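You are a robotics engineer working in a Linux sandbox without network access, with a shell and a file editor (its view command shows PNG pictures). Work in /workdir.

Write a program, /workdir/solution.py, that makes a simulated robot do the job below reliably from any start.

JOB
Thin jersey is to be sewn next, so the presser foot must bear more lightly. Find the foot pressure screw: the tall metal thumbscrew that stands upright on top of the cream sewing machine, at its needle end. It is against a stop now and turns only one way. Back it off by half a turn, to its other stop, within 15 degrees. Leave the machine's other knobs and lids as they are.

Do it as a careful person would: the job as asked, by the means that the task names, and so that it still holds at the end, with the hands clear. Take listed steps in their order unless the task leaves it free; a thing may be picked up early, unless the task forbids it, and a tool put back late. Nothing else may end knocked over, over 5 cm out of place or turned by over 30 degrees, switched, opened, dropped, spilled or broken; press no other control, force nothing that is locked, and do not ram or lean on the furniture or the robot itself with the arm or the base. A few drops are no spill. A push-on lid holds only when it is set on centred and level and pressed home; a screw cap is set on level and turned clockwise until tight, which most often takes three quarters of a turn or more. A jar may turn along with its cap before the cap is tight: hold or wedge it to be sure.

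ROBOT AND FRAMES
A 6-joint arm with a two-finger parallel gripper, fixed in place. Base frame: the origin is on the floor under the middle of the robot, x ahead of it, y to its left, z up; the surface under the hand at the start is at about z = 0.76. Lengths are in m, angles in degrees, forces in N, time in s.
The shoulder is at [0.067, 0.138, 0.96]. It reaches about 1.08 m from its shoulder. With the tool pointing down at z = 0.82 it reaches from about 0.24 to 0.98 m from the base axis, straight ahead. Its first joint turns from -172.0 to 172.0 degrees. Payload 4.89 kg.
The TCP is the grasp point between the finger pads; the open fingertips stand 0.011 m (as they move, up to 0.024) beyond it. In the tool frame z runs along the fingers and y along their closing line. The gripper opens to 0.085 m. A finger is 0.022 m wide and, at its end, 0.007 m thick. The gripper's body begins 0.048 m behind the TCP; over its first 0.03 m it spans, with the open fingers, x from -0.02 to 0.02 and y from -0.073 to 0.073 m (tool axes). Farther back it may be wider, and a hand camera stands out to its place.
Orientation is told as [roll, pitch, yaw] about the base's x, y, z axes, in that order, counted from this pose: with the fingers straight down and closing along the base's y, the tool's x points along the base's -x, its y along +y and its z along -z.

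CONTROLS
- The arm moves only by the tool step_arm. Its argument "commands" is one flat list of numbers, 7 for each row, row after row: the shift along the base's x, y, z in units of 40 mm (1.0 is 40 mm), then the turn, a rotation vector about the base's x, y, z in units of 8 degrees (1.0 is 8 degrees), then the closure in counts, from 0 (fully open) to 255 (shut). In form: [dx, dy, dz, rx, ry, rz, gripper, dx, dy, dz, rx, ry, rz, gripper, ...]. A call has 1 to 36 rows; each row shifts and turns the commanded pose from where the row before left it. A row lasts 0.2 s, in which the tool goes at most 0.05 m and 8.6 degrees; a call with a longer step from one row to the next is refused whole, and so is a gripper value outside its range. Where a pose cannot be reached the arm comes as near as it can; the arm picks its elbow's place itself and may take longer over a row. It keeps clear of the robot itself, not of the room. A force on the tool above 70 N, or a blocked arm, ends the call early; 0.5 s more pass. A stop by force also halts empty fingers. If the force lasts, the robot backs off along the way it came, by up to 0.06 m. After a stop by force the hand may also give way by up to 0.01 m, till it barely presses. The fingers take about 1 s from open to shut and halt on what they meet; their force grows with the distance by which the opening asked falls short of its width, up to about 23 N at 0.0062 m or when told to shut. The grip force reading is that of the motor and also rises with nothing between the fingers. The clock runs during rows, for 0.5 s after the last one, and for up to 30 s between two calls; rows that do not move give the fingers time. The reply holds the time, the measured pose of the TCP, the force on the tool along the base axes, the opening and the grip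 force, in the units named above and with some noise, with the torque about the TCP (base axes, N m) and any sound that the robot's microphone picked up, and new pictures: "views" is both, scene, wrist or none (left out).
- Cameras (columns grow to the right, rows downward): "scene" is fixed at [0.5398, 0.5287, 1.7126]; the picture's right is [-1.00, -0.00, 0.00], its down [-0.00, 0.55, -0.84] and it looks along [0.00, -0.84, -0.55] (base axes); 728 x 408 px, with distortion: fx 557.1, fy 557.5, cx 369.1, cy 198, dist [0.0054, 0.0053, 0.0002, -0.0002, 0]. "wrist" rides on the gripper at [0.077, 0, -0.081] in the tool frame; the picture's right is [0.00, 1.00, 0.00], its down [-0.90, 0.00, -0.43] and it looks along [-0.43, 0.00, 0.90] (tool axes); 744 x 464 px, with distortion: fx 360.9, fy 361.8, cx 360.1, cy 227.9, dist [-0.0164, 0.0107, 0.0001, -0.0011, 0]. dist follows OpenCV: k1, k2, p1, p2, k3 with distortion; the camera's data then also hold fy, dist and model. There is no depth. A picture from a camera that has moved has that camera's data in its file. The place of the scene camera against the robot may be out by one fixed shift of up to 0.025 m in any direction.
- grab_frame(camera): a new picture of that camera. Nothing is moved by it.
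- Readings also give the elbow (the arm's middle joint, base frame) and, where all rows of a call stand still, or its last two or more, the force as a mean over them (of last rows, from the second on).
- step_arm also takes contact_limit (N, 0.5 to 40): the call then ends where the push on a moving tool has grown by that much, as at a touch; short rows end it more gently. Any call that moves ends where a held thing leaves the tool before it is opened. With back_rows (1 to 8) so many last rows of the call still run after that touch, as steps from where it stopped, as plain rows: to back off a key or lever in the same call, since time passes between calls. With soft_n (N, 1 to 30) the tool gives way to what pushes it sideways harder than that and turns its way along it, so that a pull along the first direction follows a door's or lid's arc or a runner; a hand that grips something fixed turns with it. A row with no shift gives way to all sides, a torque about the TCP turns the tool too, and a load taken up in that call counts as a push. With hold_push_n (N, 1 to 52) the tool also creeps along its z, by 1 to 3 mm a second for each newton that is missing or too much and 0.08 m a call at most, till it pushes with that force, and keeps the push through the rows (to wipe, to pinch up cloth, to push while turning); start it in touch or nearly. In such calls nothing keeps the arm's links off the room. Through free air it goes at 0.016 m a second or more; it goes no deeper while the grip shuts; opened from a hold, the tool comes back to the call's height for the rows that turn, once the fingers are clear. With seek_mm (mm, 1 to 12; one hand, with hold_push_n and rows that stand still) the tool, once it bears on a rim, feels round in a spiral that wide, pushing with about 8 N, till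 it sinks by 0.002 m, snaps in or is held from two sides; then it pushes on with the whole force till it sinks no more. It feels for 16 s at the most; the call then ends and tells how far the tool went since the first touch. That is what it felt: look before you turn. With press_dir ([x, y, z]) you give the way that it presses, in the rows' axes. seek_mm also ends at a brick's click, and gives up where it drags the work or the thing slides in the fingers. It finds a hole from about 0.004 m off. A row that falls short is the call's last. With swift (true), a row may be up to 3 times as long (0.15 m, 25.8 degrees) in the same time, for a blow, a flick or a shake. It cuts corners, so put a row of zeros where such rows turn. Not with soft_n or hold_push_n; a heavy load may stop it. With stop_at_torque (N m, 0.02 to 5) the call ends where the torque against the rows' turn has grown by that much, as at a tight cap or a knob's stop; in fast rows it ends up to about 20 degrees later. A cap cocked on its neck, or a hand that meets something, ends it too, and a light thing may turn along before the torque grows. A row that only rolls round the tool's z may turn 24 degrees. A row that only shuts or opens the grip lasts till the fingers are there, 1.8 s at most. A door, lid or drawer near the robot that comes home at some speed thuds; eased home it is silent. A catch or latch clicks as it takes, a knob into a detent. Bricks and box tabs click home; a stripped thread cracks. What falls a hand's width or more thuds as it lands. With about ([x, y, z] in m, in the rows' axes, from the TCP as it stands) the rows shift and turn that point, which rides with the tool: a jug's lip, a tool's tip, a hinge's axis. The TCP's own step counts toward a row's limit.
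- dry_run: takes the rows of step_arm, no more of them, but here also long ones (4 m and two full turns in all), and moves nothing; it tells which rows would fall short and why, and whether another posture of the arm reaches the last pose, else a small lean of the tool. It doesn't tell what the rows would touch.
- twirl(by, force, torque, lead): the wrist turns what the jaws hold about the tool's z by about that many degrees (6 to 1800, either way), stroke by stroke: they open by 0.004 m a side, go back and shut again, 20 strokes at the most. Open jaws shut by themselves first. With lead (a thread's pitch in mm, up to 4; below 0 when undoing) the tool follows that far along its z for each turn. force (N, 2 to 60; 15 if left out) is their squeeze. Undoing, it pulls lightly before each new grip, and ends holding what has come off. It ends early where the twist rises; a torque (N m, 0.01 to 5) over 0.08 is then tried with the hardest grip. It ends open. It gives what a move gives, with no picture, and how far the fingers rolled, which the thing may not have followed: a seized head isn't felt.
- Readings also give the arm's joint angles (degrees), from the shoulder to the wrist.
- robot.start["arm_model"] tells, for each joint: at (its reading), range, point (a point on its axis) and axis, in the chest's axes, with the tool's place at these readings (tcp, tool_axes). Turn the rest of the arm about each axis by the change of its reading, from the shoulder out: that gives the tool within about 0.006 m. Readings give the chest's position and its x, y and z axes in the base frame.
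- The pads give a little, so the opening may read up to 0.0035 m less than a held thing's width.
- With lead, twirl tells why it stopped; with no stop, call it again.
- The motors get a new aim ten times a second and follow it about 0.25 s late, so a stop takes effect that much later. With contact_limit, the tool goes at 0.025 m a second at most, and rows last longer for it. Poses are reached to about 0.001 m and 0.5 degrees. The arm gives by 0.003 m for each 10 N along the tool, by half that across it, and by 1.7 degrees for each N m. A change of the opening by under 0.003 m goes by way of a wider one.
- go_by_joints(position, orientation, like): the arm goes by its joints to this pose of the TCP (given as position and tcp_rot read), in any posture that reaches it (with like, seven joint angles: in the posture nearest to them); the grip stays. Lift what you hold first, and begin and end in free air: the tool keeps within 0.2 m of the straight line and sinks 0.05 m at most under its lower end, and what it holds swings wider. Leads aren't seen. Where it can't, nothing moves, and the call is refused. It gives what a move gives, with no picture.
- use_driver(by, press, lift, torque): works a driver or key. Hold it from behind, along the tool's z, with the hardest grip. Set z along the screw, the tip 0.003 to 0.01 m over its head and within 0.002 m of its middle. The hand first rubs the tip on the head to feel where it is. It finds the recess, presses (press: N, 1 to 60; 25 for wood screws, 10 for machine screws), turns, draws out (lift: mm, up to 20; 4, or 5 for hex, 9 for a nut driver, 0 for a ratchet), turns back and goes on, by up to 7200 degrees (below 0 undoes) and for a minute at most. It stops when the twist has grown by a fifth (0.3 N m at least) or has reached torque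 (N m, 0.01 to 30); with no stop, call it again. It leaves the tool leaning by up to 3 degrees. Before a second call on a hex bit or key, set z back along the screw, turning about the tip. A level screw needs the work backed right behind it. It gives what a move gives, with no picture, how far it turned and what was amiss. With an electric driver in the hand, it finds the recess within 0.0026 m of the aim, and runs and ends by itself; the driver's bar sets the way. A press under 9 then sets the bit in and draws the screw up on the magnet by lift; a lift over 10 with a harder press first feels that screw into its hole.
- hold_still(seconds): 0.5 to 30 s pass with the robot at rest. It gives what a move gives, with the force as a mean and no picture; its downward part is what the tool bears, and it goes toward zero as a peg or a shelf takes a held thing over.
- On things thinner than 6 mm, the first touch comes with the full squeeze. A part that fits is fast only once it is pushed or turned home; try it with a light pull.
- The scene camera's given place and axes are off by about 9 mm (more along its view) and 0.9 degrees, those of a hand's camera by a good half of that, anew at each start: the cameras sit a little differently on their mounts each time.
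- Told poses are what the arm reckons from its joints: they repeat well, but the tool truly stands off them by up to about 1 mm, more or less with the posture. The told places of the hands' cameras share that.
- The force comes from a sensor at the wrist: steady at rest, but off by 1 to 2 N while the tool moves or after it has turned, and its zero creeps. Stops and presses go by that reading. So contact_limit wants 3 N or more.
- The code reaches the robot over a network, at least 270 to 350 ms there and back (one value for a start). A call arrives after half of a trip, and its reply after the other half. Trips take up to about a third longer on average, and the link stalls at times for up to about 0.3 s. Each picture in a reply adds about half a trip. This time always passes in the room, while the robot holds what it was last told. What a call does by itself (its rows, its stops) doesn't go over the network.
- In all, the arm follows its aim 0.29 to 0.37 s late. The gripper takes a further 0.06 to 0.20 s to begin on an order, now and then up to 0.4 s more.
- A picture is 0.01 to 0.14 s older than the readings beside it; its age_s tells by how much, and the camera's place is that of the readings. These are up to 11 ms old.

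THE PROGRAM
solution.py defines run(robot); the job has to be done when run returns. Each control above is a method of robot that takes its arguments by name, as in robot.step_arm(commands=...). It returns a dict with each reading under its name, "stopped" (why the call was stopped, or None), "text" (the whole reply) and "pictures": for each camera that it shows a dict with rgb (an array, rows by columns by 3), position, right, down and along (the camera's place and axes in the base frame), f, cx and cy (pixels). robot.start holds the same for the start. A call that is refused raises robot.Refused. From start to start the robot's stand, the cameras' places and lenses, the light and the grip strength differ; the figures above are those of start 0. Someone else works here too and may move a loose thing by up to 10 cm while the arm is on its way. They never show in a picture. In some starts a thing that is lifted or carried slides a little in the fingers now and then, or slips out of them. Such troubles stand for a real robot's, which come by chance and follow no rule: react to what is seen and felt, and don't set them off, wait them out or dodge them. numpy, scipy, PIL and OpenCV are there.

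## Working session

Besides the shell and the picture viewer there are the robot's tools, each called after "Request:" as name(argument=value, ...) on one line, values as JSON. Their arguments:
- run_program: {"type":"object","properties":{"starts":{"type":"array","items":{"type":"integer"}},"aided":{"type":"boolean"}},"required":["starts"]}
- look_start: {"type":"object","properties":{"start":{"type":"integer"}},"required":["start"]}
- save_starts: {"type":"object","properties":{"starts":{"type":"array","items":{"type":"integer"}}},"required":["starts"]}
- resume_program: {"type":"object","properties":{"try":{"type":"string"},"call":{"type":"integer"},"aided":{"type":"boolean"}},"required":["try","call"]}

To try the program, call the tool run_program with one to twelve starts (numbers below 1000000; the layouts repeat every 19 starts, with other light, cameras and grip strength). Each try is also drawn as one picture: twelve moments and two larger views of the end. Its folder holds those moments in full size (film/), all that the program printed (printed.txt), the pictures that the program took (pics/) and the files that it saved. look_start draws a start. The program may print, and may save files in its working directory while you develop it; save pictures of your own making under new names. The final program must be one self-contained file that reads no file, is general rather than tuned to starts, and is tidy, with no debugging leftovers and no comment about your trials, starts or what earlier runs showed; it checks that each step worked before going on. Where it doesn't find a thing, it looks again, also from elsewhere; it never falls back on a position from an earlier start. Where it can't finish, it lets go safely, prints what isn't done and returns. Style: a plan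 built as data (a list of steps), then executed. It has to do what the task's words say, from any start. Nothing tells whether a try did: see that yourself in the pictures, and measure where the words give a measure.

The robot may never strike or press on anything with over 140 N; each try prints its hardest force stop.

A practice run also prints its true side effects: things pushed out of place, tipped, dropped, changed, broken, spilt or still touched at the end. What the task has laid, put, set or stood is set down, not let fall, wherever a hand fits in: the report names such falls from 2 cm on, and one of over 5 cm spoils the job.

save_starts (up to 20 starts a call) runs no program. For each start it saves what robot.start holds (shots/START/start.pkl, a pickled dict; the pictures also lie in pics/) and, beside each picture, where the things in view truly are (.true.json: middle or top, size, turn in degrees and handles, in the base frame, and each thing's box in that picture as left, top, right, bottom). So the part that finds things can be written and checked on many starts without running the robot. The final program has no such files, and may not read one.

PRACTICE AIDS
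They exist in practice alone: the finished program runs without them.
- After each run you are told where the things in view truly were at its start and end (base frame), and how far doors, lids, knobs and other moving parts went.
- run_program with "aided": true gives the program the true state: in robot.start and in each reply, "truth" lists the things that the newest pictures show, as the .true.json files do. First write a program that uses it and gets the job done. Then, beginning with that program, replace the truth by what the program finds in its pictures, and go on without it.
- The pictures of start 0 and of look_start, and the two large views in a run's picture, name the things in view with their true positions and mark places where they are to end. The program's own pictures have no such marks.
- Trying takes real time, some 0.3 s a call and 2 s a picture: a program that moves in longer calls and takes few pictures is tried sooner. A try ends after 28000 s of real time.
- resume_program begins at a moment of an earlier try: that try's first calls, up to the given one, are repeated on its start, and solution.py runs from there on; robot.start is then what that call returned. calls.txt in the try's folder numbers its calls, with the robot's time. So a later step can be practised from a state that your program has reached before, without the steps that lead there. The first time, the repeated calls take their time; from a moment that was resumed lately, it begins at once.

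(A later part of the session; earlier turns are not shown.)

```bash
cd /workdir; ls runs/002_start0 runs/002_start0/pics; python -c "
import cv2,numpy as np,glob
fs=sorted(glob.glob('runs/002_start0/pics/*wrist.png'))[-10:]
print(fs)
ims=[cv2.imread(f) for f in fs[:9]]
cv2.imwrite('view/a.jpg',np.vstack([np.hstack(ims[i:i+3]) for i in range(0,9,3)]))
"
```

```text
runs/002_start0:
calls.txt
explore.pkl
film
film.png
pics
printed.txt
solution.py

runs/002_start0/pics:
000_scene.json
000_scene.png
000_wrist.json
000_wrist.png
001_scene.json
001_scene.png
001_wrist.json
001_wrist.png
002_scene.json
002_scene.png
002_wrist.json
002_wrist.png
003_scene.json
003_scene.png
003_wrist.json
003_wrist.png
004_scene.json
004_scene.png
004_wrist.json
004_wrist.png
005_scene.json
005_scene.png
005_wrist.json
005_wrist.png
006_scene.json
006_scene.png
006_wrist.json
006_wrist.png
007_scene.json
007_scene.png
007_wrist.json
007_wrist.png
008_scene.json
008_scene.png
008_wrist.json
008_wrist.png
009_scene.json
009_scene.png
009_wrist.json
009_wrist.png
010_scene.json
010_scene.png
010_wrist.json
010_wrist.png
['runs/002_start0/pics/001_wrist.png', 'runs/002_start0/pics/002_wrist.png', 'runs/002_start0/pics/003_wrist.png', 'runs/002_start0/pics/004_wrist.png', 'runs/002_start0/pics/005_wrist.png', 'runs/002_start0/pics/006_wrist.png', 'runs/002_start0/pics/007_wrist.png', 'runs/002_start0/pics/008_wrist.png', 'runs/002_start0/pics/009_wrist.png', 'runs/002_start0/pics/010_wrist.png']
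```

View /workdir/view/a.jpg

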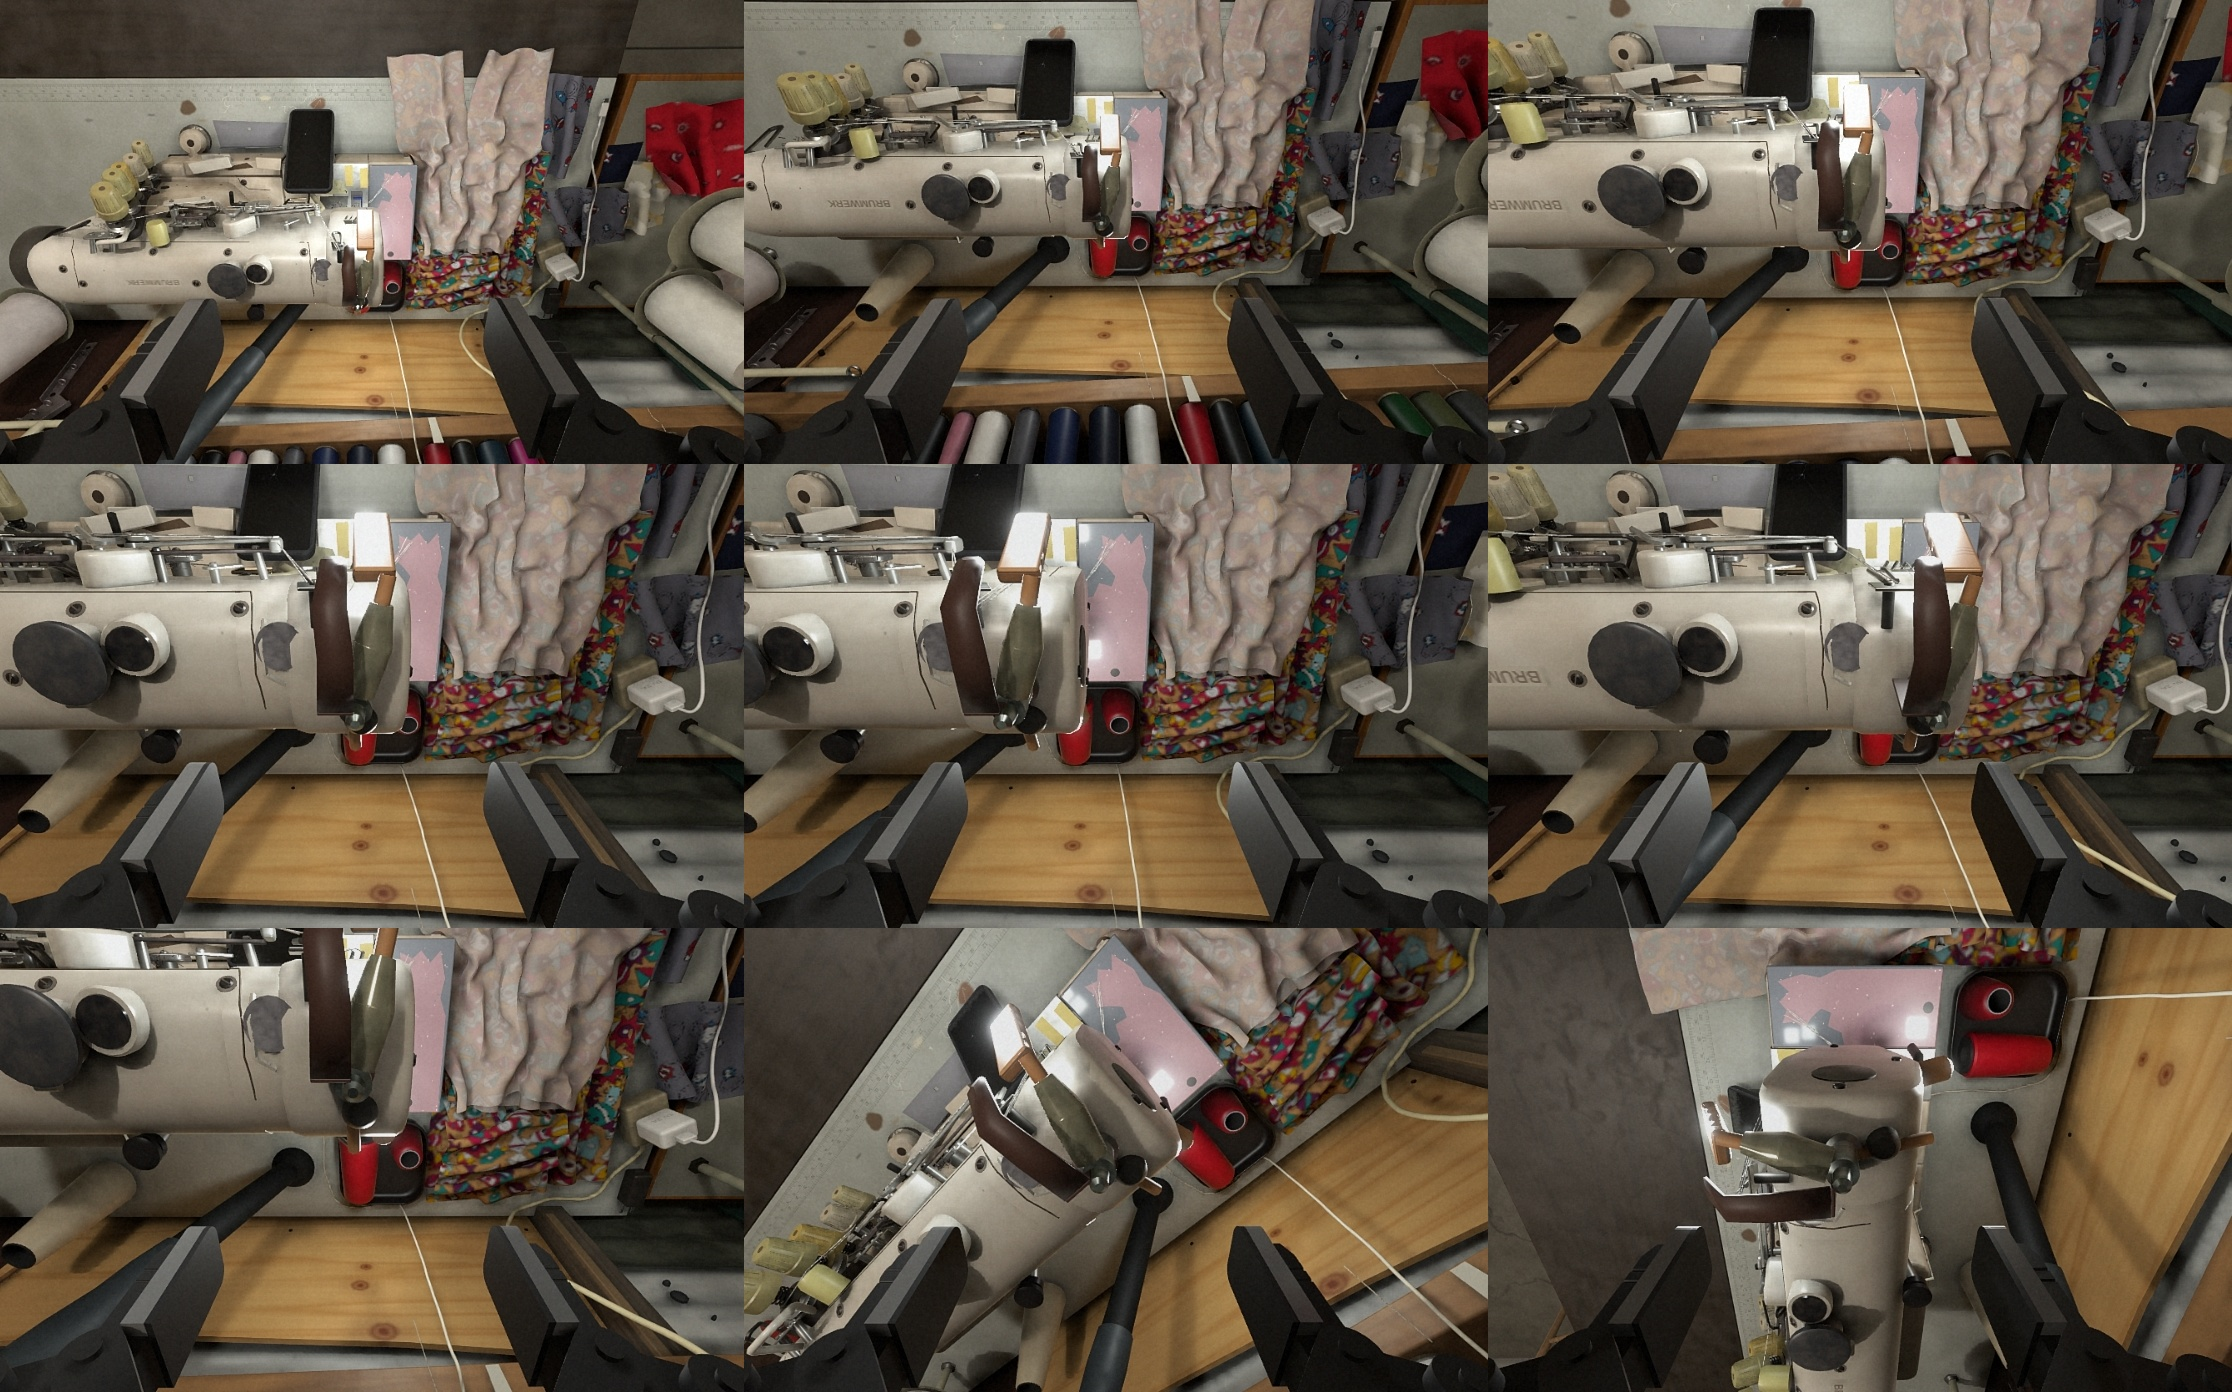

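View /workdir/runs/002_start0/film.png

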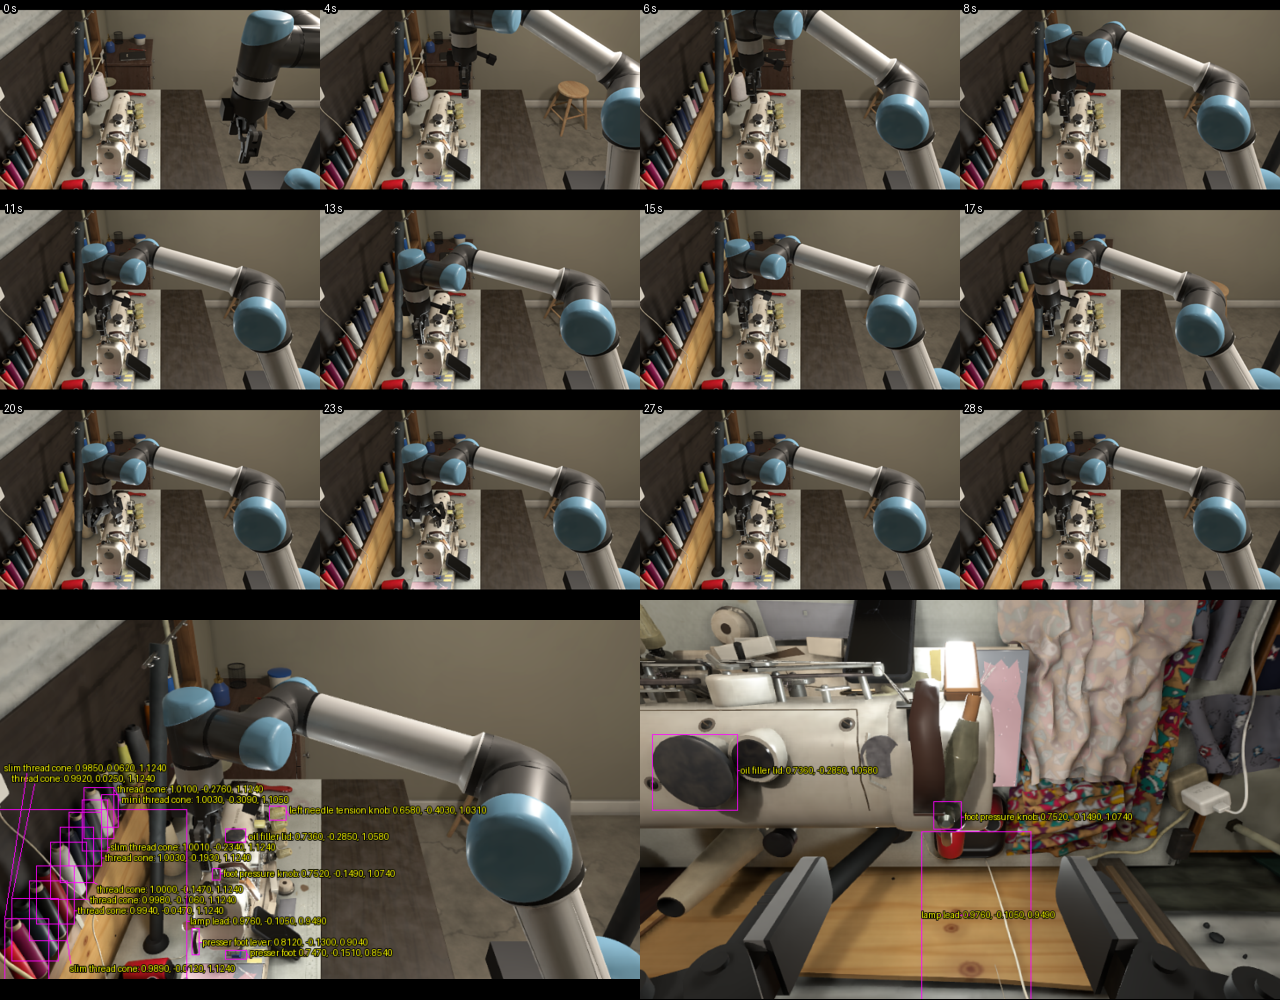

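```bash
cd /workdir; cat > util.py <<'E'
import numpy as np, cv2, pickle
def proj(c,P):
    P=np.atleast_2d(P)-np.array(c['position'])
    Rm=np.array([c['right'],c['down'],c['along']])
    K=np.array([[c['f'],0,c['cx']],[0,c['fy'],c['cy']],[0,0,1]])
    uv,_=cv2.projectPoints((P@Rm.T).astype(float),np.zeros(3),np.zeros(3),K,np.array(c['dist'],float))
    return uv[:,0]
def crop(c,P,half=60,size=500):
    u,v=proj(c,P)[0]
    s=size/(2*half)
    M=np.array([[s,0,size/2-s*u],[0,s,size/2-s*v]])
    return cv2.warpAffine(np.ascontiguousarray(c['rgb'][...,::-1]),M,(size,size),flags=cv2.INTER_CUBIC)
def sheet(ims,n):
    ims=list(ims)
    while len(ims)%n: ims.append(np.zeros_like(ims[0]))
    return np.vstack([np.hstack(ims[i:i+n]) for i in range(0,len(ims),n)])
E
python -c "
from util import *
o=pickle.load(open('runs/002_start0/explore.pkl','rb'))
cv2.imwrite('view/a.jpg',sheet([crop(s['pictures']['wrist'],[0.752,-0.149,1.074],50,450) for s in o[:9]],3))
for s in o: print([t for t in (s['truth']) if 'foot pressure' in str(t)])
"
```

```text
[{'name': 'foot pressure knob', 'centre': [0.752, -0.149, 1.074], 'handles': [[0.752, -0.149, 1.072]], 'moves': 'turns', 'axis': [0.0, 0.0, -1.0], 'pivot': [0.752, -0.149, 1.082], 'now': 0.0, 'shut_open': [0.0, 180.0]}]
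[{'name': 'foot pressure knob', 'centre': [0.752, -0.149, 1.074], 'handles': [[0.752, -0.149, 1.072]], 'moves': 'turns', 'axis': [0.0, 0.0, -1.0], 'pivot': [0.752, -0.149, 1.082], 'now': 0.0, 'shut_open': [0.0, 180.0]}]
[{'name': 'foot pressure knob', 'centre': [0.752, -0.149, 1.074], 'handles': [[0.752, -0.149, 1.072]], 'moves': 'turns', 'axis': [0.0, 0.0, -1.0], 'pivot': [0.752, -0.149, 1.082], 'now': 0.0, 'shut_open': [0.0, 180.0]}]
[{'name': 'foot pressure knob', 'centre': [0.752, -0.149, 1.074], 'handles': [[0.752, -0.149, 1.072]], 'moves': 'turns', 'axis': [0.0, 0.0, -1.0], 'pivot': [0.752, -0.149, 1.082], 'now': 0.0, 'shut_open': [0.0, 180.0]}]
[{'name': 'foot pressure knob', 'centre': [0.752, -0.149, 1.074], 'handles': [[0.752, -0.149, 1.072]], 'moves': 'turns', 'axis': [0.0, 0.0, -1.0], 'pivot': [0.752, -0.149, 1.082], 'now': 0.0, 'shut_open': [0.0, 180.0]}]
[{'name': 'foot pressure knob', 'centre': [0.752, -0.149, 1.074], 'handles': [[0.752, -0.149, 1.072]], 'moves': 'turns', 'axis': [0.0, 0.0, -1.0], 'pivot': [0.752, -0.149, 1.082], 'now': 0.0, 'shut_open': [0.0, 180.0]}]
[{'name': 'foot pressure knob', 'centre': [0.752, -0.149, 1.074], 'handles': [[0.752, -0.149, 1.072]], 'moves': 'turns', 'axis': [0.0, 0.0, -1.0], 'pivot': [0.752, -0.149, 1.082], 'now': 0.0, 'shut_open': [0.0, 180.0]}]
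[{'name': 'foot pressure knob', 'centre': [0.752, -0.149, 1.074], 'handles': [[0.752, -0.149, 1.072]], 'moves': 'turns', 'axis': [0.0, 0.0, -1.0], 'pivot': [0.752, -0.149, 1.082], 'now': 0.0, 'shut_open': [0.0, 180.0]}]
[{'name': 'foot pressure knob', 'centre': [0.752, -0.149, 1.074], 'handles': [[0.752, -0.149, 1.072]], 'moves': 'turns', 'axis': [0.0, 0.0, -1.0], 'pivot': [0.752, -0.149, 1.082], 'now': 0.0, 'shut_open': [0.0, 180.0]}]
[{'name': 'foot pressure knob', 'centre': [0.752, -0.149, 1.074], 'handles': [[0.752, -0.149, 1.072]], 'moves': 'turns', 'axis': [0.0, 0.0, -1.0], 'pivot': [0.752, -0.149, 1.082], 'now': 0.0, 'shut_open': [0.0, 180.0]}]
```

View /workdir/view/a.jpg

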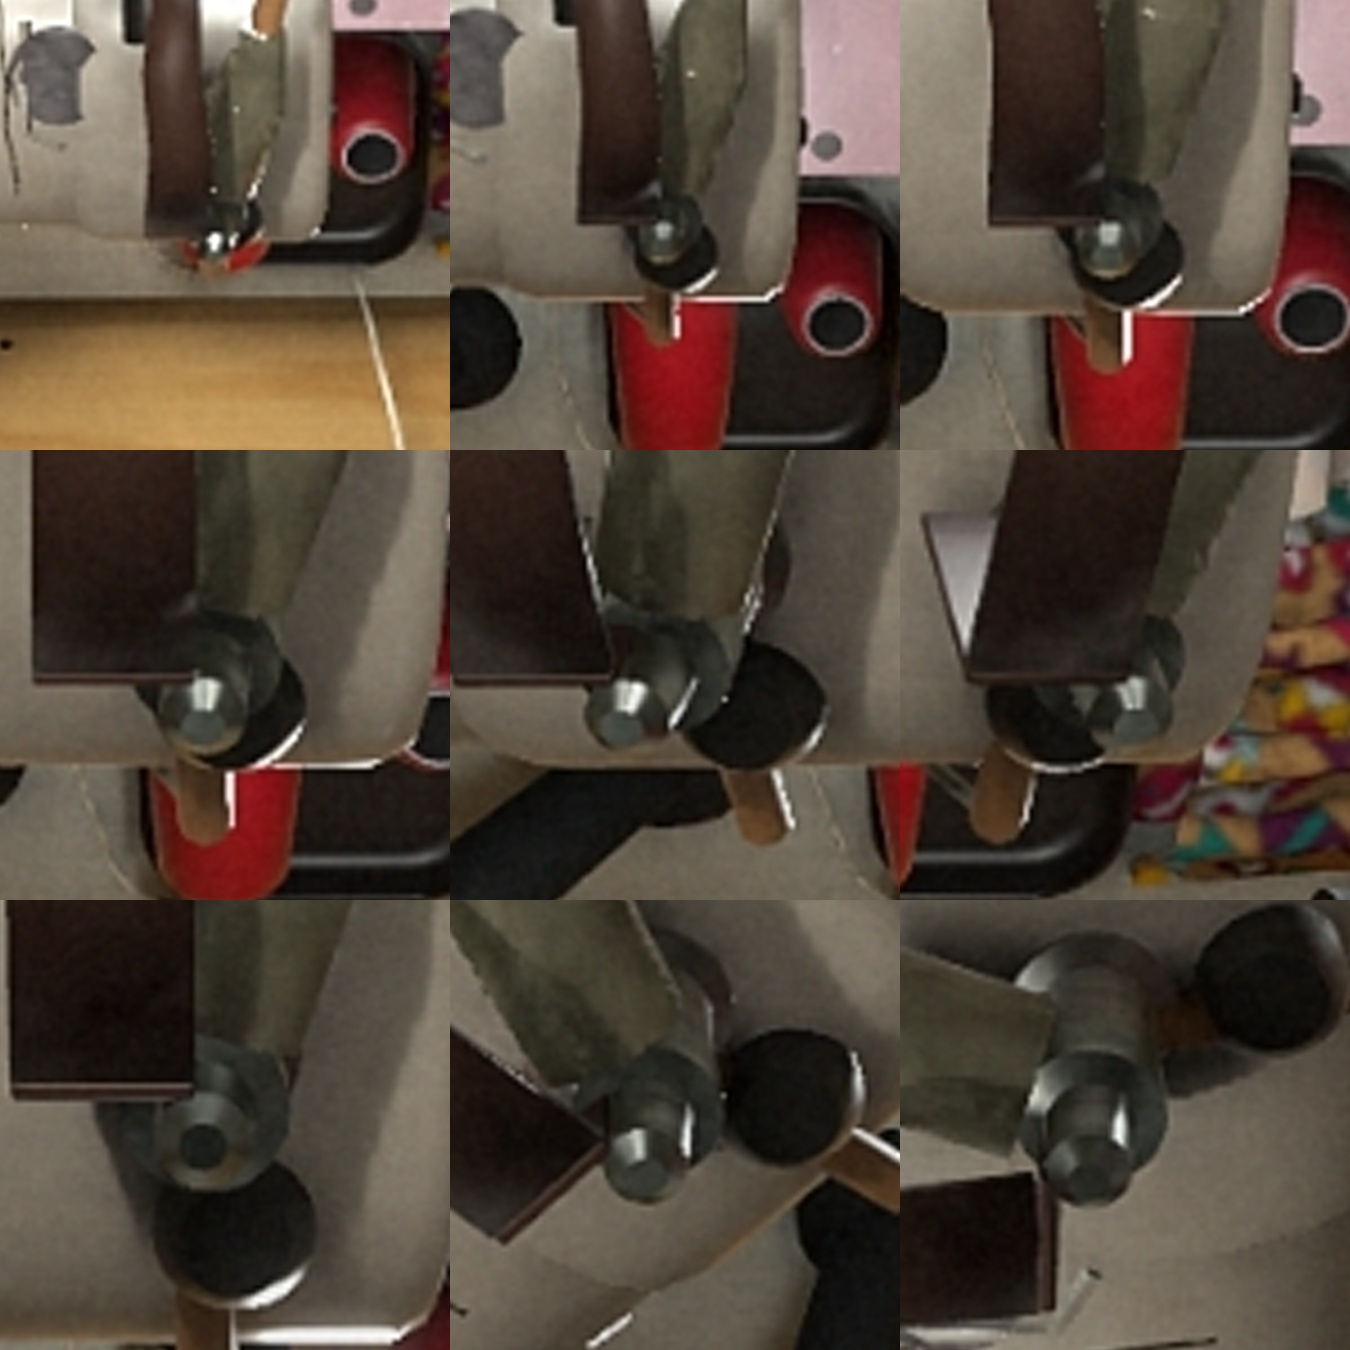

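```bash
cd /workdir; cat > solution.py <<'E'
import numpy as np, pickle
from scipy.spatial.transform import Rotation as R
def go(robot,st,pos,rot,grip=0,views='wrist',**kw):
    p0=np.array(st['position']); r0=R.from_euler('xyz',st['tcp_rot'],degrees=True)
    dv=(rot*r0.inv()).as_rotvec(degrees=True)
    dp=np.array(pos)-p0
    n=int(max(1,np.ceil(np.linalg.norm(dp)/0.03),np.ceil(np.linalg.norm(dv)/7)))
    rows=[*(dp/n/0.04),*(dv/n/8),grip]*n+[0,0,0,0,0,0,grip]*2
    return robot.step_arm(commands=[float(x) for x in rows],views=views,**kw)
def run(robot):
    st=robot.start
    k=np.array([t for t in st['truth'] if t['name']=='foot pressure knob'][0]['centre'])
    out=[]
    st=go(robot,st,k+(-0.15,0,0.22),R.identity(),views='none')
    for yaw,tilt,dist in [(0,25,0.22),(-30,30,0.2),(-60,35,0.2),(-90,30,0.18),(-90,50,0.17),(-90,62,0.17),(-60,58,0.18),(-30,55,0.22),(-30,20,0.25),(20,25,0.24),(50,25,0.24)]:
        rot=R.from_euler('z',yaw,degrees=True)*R.from_euler('y',-tilt,degrees=True)
        along=rot.apply([0.43,0,-0.903]); cam=k-dist*along
        pos=cam-rot.apply([-0.077,0,0.081])
        st=go(robot,st,pos,rot,views='wrist')
        print(st['position'],pos,st['stopped'],st['joint angles'])
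        out.append(st)
    pickle.dump(out,open('explore.pkl','wb'))
E
```

```text
(no output)
```

Request:
run_program(starts=[0], aided=true)

```text
start 0: the program ran to its end; ended at 24 s after 12 calls; force stops 0; side effects: none; picture: runs/003_start0/film.png
truly, at the start (base frame, m): foot pressure knob middle [0.752, -0.149, 1.074], turned to 0.0 degrees (shut 0.0, open 180.0)
truly, at the end (base frame, m): foot pressure knob middle [0.752, -0.149, 1.074], turned to 0.0 degrees (shut 0.0, open 180.0); oil filler lid middle [0.736, -0.285, 1.058], turned to -0.0 degrees (shut 0.0, open 110.0); thread cone middle [0.994, -0.047, 1.124], turned -74.0 degrees; thread cone middle [0.998, -0.106, 1.124], turned -27.0 degrees; slim thread cone middle [0.989, -0.012, 1.124], turned -121.0 degrees; thread cone middle [1.0, -0.147, 1.124], turned 20.0 degrees; thread cone middle [0.992, 0.025, 1.124], turned -168.0 degrees; thread cone middle [1.003, -0.193, 1.124], turned 67.0 degrees; slim thread cone middle [0.985, 0.062, 1.124], turned 145.0 degrees; lamp lead middle [0.976, -0.105, 0.949]; slim thread cone middle [1.001, -0.234, 1.124], turned 114.0 degrees; slim thread cone middle [0.981, 0.093, 1.124], turned 98.0 degrees; thread cone middle [1.01, -0.276, 1.124], turned 161.0 degrees; extension cord middle [0.972, 0.116, 0.976]; mini thread cone middle [1.003, -0.309, 1.105], turned -152.0 degrees; phone middle [0.655, -0.224, 0.818], turned 90.0 degrees
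truly, parts that move: foot pressure knob turns from 0 (shut) to 180 (open) degrees: 0 at the start, 0 to 0 on the way, 0 at the end; oil filler lid turns from 0 (shut) to 110 (open) degrees: -0 at the start, -0 to -0 on the way, -0 at the end; left needle tension knob turns from 0 (shut) to 180 (open) degrees: 90 at the start, 90 to 90 on the way, 90 at the end; middle needle tension knob turns from 0 (shut) to 180 (open) degrees: 90 at the start, 90 to 90 on the way, 90 at the end; presser foot lever turns from 0 (shut) to 70 (open) degrees: -0 at the start, -0 to -0 on the way, -0 at the end; needle bar slides from 0 (shut) to 18 (open) mm: 0 at the start, 0 to 0 on the way, 0 at the end; presser foot slides from 0 (shut) to 8 (open) mm: -0 at the start, -0 to -0 on the way, -0 at the end
[0.6862, -0.1487, 1.1736] [ 0.68632372 -0.149       1.17319809] None [-30.1, 5.9, 0.0, 88.2, 116.1, 77.7, -27.7]
[0.7022, -0.1203, 1.1555] [ 0.70212193 -0.12020289  1.15575613] None [-20.8, 6.8, 0.0, 92.9, 129.5, 94.5, 8.0]
[0.7202, -0.0934, 1.1507] [ 0.71974971 -0.09314086  1.15042536] None [-10.5, 13.4, 0.0, 86.2, 124.0, 116.0, 43.8]
[0.7517, -0.1078, 1.1442] [ 0.752      -0.10788359  1.14441571] None [-10.1, 26.1, 0.0, 63.6, 95.6, 119.4, 78.6]
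[0.752, -0.0958, 1.1232] [ 0.752      -0.09596099  1.1235961 ] None [-3.7, 27.8, 0.0, 71.8, 104.1, 139.8, 83.8]
[0.7524, -0.0872, 1.1121] [ 0.752      -0.08680841  1.11148488] None [-0.7, 30.2, 0.0, 74.9, 105.7, 151.7, 89.2]
[0.7524, -0.0872, 1.1121] [ 0.7173191  -0.08893091  1.1168704 ] None [-0.7, 30.1, 0.0, 74.9, 105.7, 151.6, 89.2]
[0.7524, -0.0872, 1.1121] [ 0.65978875 -0.09576181  1.12706993] None [-0.7, 30.1, 0.0, 74.9, 105.7, 151.6, 89.2]
[0.7524, -0.0872, 1.1121] [ 0.68430449 -0.10991598  1.19958889] None [-0.7, 30.1, 0.0, 74.9, 105.7, 151.6, 89.2]
[0.7524, -0.0872, 1.1121] [ 0.6757881  -0.17673886  1.18593149] None [-0.7, 30.1, 0.0, 74.9, 105.7, 151.6, 89.2]
[0.7524, -0.0872, 1.1121] [ 0.69986799 -0.21112851  1.18593149] None [-0.7, 30.1, 0.0, 74.9, 105.7, 151.6, 89.2]
```

```bash
cd /workdir; python -c "
from util import *
o=pickle.load(open('runs/003_start0/explore.pkl','rb'))
cv2.imwrite('view/a.jpg',sheet([crop(s['pictures']['wrist'],[0.752,-0.149,1.074],70,560) for s in o[:6]],3))
cv2.imwrite('view/b.jpg',sheet([s['pictures']['wrist']['rgb'][...,::-1] for s in o[:6]],2))
print(o[6]['text']); print(o[6].keys())
"
```

```text
time: 18.8
position: [0.7524, -0.0872, 1.1121]
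tcp_rot: [-0.1, -61.6, -90.2]
contact_force: [-1.5, 5.4, 0.6]
wrist_torque: [-0.28, -0.12, 0.2]
finger_gap: 0.0851
grasp_force: 0.0
joint angles: [-0.7, 30.1, 0.0, 74.9, 105.7, 151.6, 89.2]
elbow: [0.273, 0.0039, 1.3279]
out of reach, approached as far as the arm can: row 1 (row 1: the arm would meet the robot's body; short by 0.007 m and 6.0 degrees)
joints allow a turn about the tool's z of: [80.0, 0.0]
chest position: [0.0001, 0.0002, 0.9601]
chest axes: [[1.0, 0.0, 0.0], [0.0, 1.0, 0.0], [0.0, 0.0, 1.0]]
dict_keys(['stopped', 'text', 'time', 'position', 'tcp_rot', 'contact_force', 'wrist_torque', 'finger_gap', 'grasp_force', 'joint angles', 'elbow', 'out of reach, approached as far as the arm can', "joints allow a turn about the tool's z of", 'chest position', 'chest axes', 'truth', 'pictures'])
```

View /workdir/view/a.jpg

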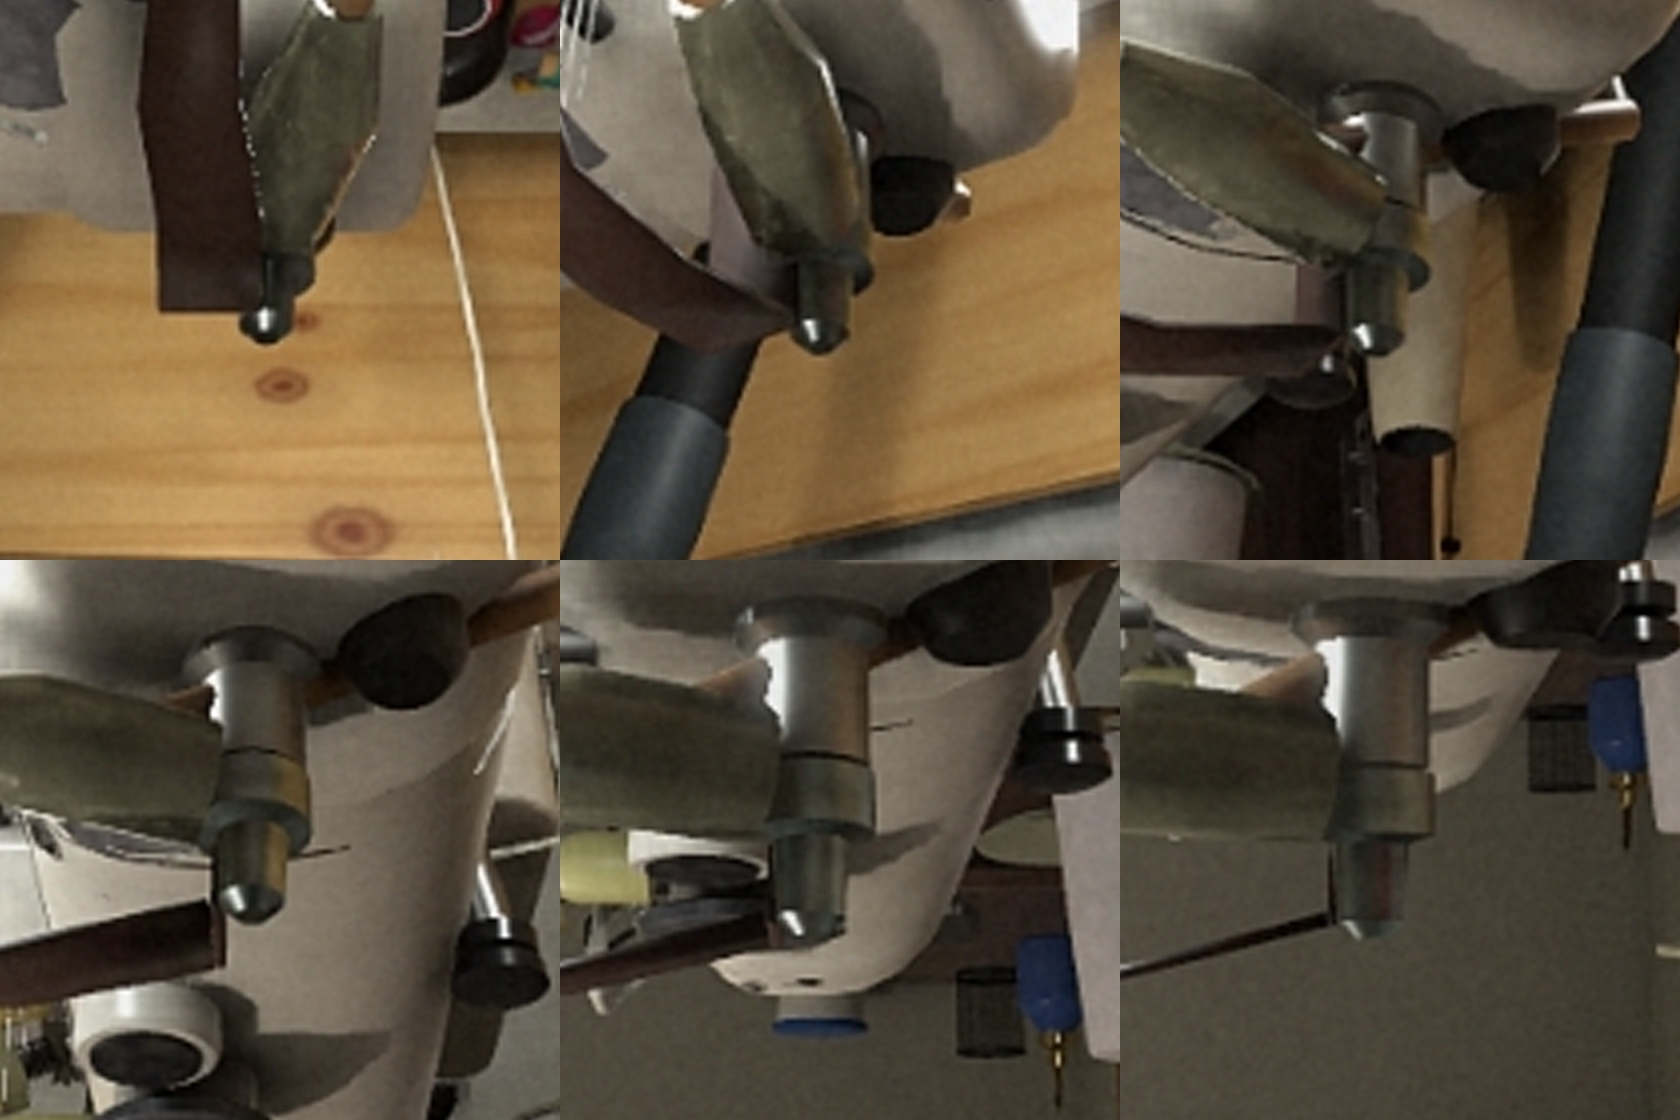

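View /workdir/view/b.jpg

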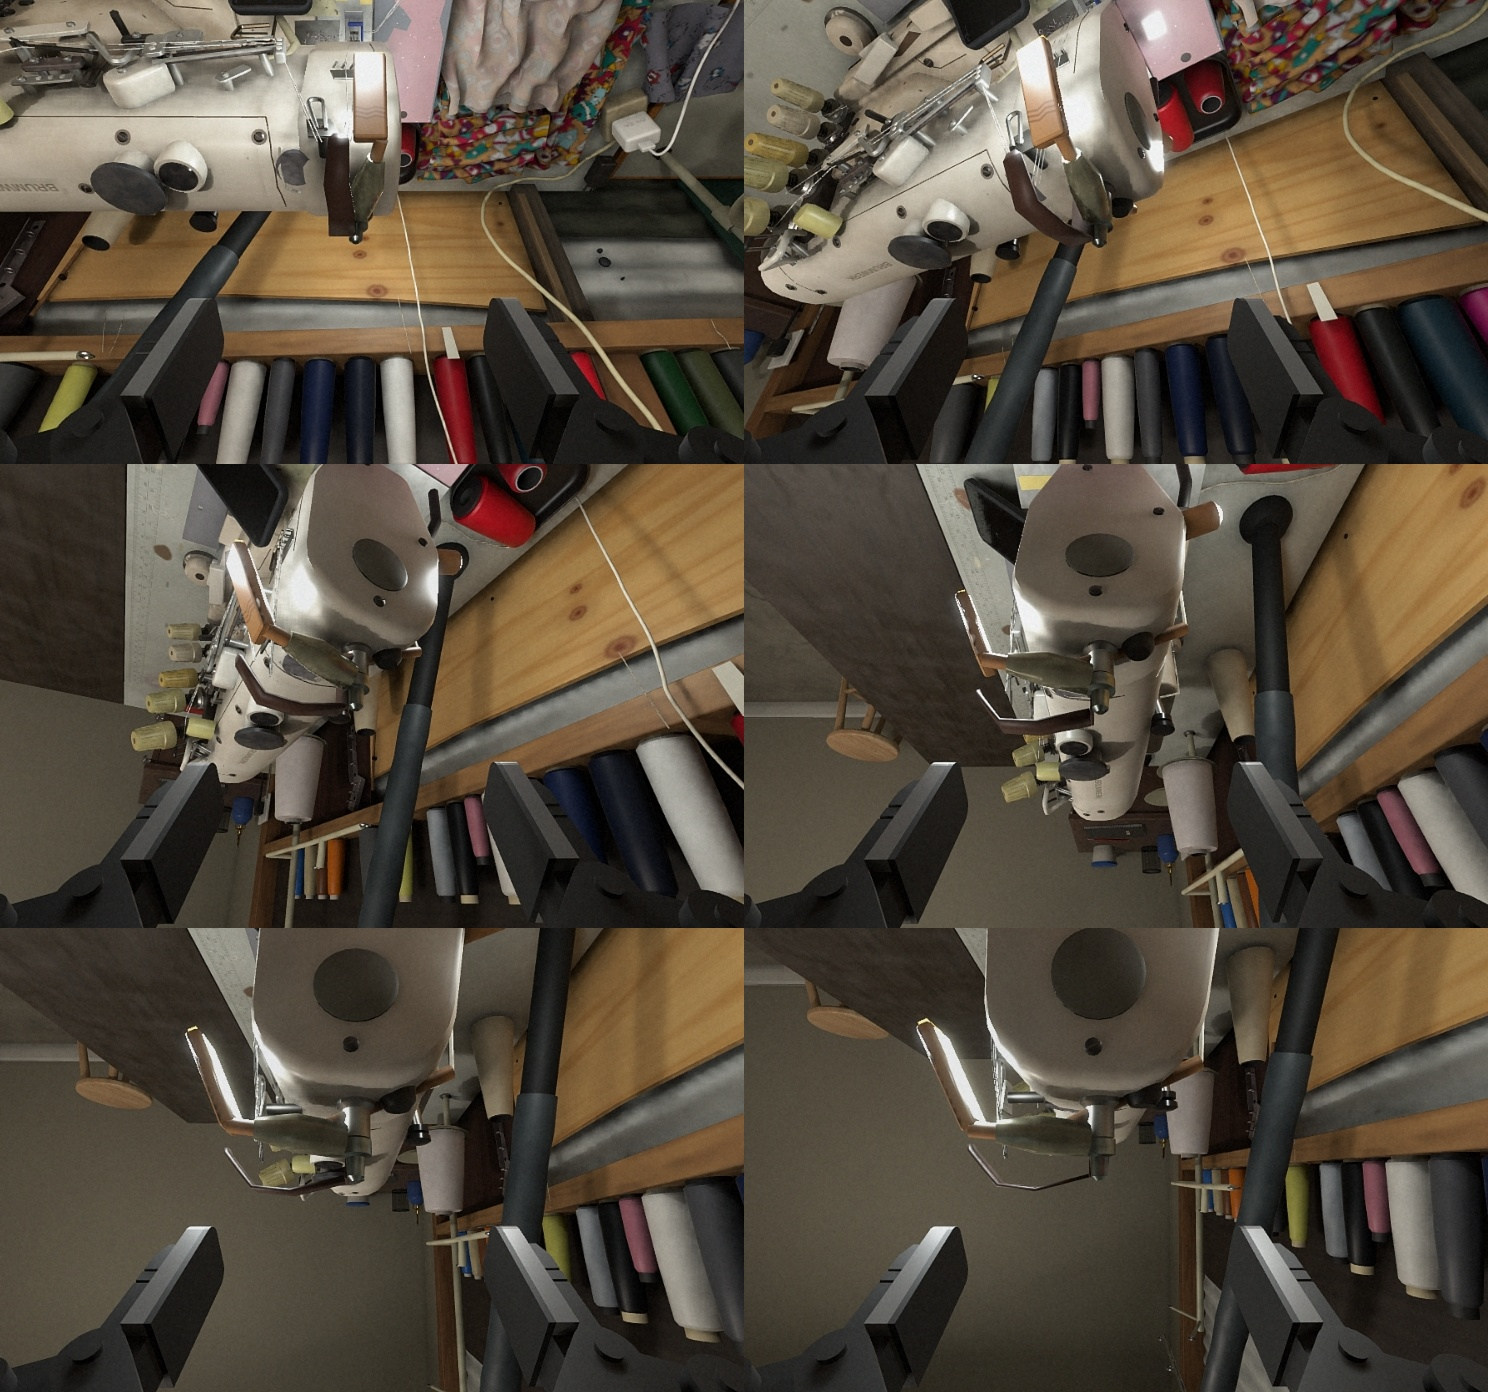

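```bash
cd /workdir; cat > ba.py <<'E'
from util import *
from scipy.spatial.transform import Rotation as R
from scipy.optimize import least_squares
np.set_printoptions(precision=4,suppress=True)
def rays(c,uv):
    K=np.array([[c['f'],0,c['cx']],[0,c['fy'],c['cy']],[0,0,1]])
    x=cv2.undistortPoints(np.array(uv,float).reshape(-1,1,2),K,np.array(c['dist'],float))[:,0]
    x=np.c_[x,np.ones(len(x))]; return x/np.linalg.norm(x,axis=1)[:,None]
def corr(c,p):
    A=np.array([c['right'],c['down'],c['along']]).T
    B=A@R.from_rotvec(p[:3]).as_matrix()
    d=dict(c); d['position']=c['position']+A@p[3:6]; d['right'],d['down'],d['along']=B.T
    return d
def A(c): return np.array([c['right'],c['down'],c['along']]).T
def calib(cs):
    sift=cv2.SIFT_create(contrastThreshold=0.02)
    F=[sift.detectAndCompute(cv2.cvtColor(c['rgb'],cv2.COLOR_RGB2GRAY),None) for c in cs]
    M=[]
    for i in range(len(cs)):
        for j in range(i):
            if np.linalg.norm(cs[i]['position']-cs[j]['position'])<0.01: continue
            m=[a for a,b in cv2.BFMatcher().knnMatch(F[i][1],F[j][1],k=2) if a.distance<0.7*b.distance]
            if len(m)<8: continue
            u=np.array([F[i][0][a.queryIdx].pt for a in m])-0.25; v=np.array([F[j][0][a.trainIdx].pt for a in m])-0.25
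            ok=np.linalg.norm(u-v,axis=1)>3
            if ok.sum()>5: M.append((i,j,rays(cs[i],u[ok]),rays(cs[j],v[ok])))
    def res(p):
        C=[corr(c,p) for c in cs]; out=[]
        for i,j,a,b in M:
            a=a@A(C[i]).T; b=b@A(C[j]).T; t=C[j]['position']-C[i]['position']
            na=np.cross(t,a); nb=np.cross(t,b)
            out.append(360*np.sum(na*b,1)/np.sqrt((na**2).sum(1)+(nb**2).sum(1)))
        return np.concatenate(out)
    p=np.zeros(6)
    for s in (3,1,0.4):
        r=least_squares(res,p,loss='cauchy',f_scale=s,x_scale=[.01]*3+[.003]*3); p=r.x
    e=res(p); print(np.degrees(p[:3]),p[3:]*1000,np.median(abs(e)),len(e))
    return p
def tri(cs,uvs):
    S=np.zeros((3,3)); b=np.zeros(3)
    for c,uv in zip(cs,uvs):
        d=A(c)@rays(c,uv)[0]; P=np.eye(3)-np.outer(d,d); S+=P; b+=P@c['position']
    X=np.linalg.solve(S,b)
    return X,[np.linalg.norm(proj(c,X)[0]-uv) for c,uv in zip(cs,uvs)]
if __name__=='__main__':
    o=pickle.load(open('runs/002_start0/explore.pkl','rb'))[:9]+pickle.load(open('runs/003_start0/explore.pkl','rb'))[:6]
    cs=[s['pictures']['wrist'] for s in o]
    calib(cs[:9])
    p=calib(cs)
    cs=[corr(c,p) for c in cs]
    pickle.dump(cs,open('cal0.pkl','wb'))
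    ims=[]
    for i in [3,4,5,6,7,8,9,11,12,13,14]:
        c=cs[i]; k=np.array([0.752,-0.149,1.078])
        im=crop(c,k,50,500); im=(255*(im/255.)**0.6).astype(np.uint8)
        for z in (1.082,1.066):
            q=(proj(c,[0.752,-0.149,z])[0]-proj(c,k)[0])*5+250
            cv2.circle(im,tuple(q.astype(int)),2,(0,0,255),-1)
        cv2.putText(im,str(i),(5,20),0,0.7,(0,255,255),2)
        ims.append(im)
    cv2.imwrite('view/a.jpg',sheet(ims,4))
E
python ba.py
```

```text
[0.0604 0.1891 0.0882] [  1.1328  30.6046 -61.855 ] 0.14589558499173733 8947
[0.0451 0.1715 0.079 ] [1.17   0.2859 1.6561] 0.1684117489928864 11755
```

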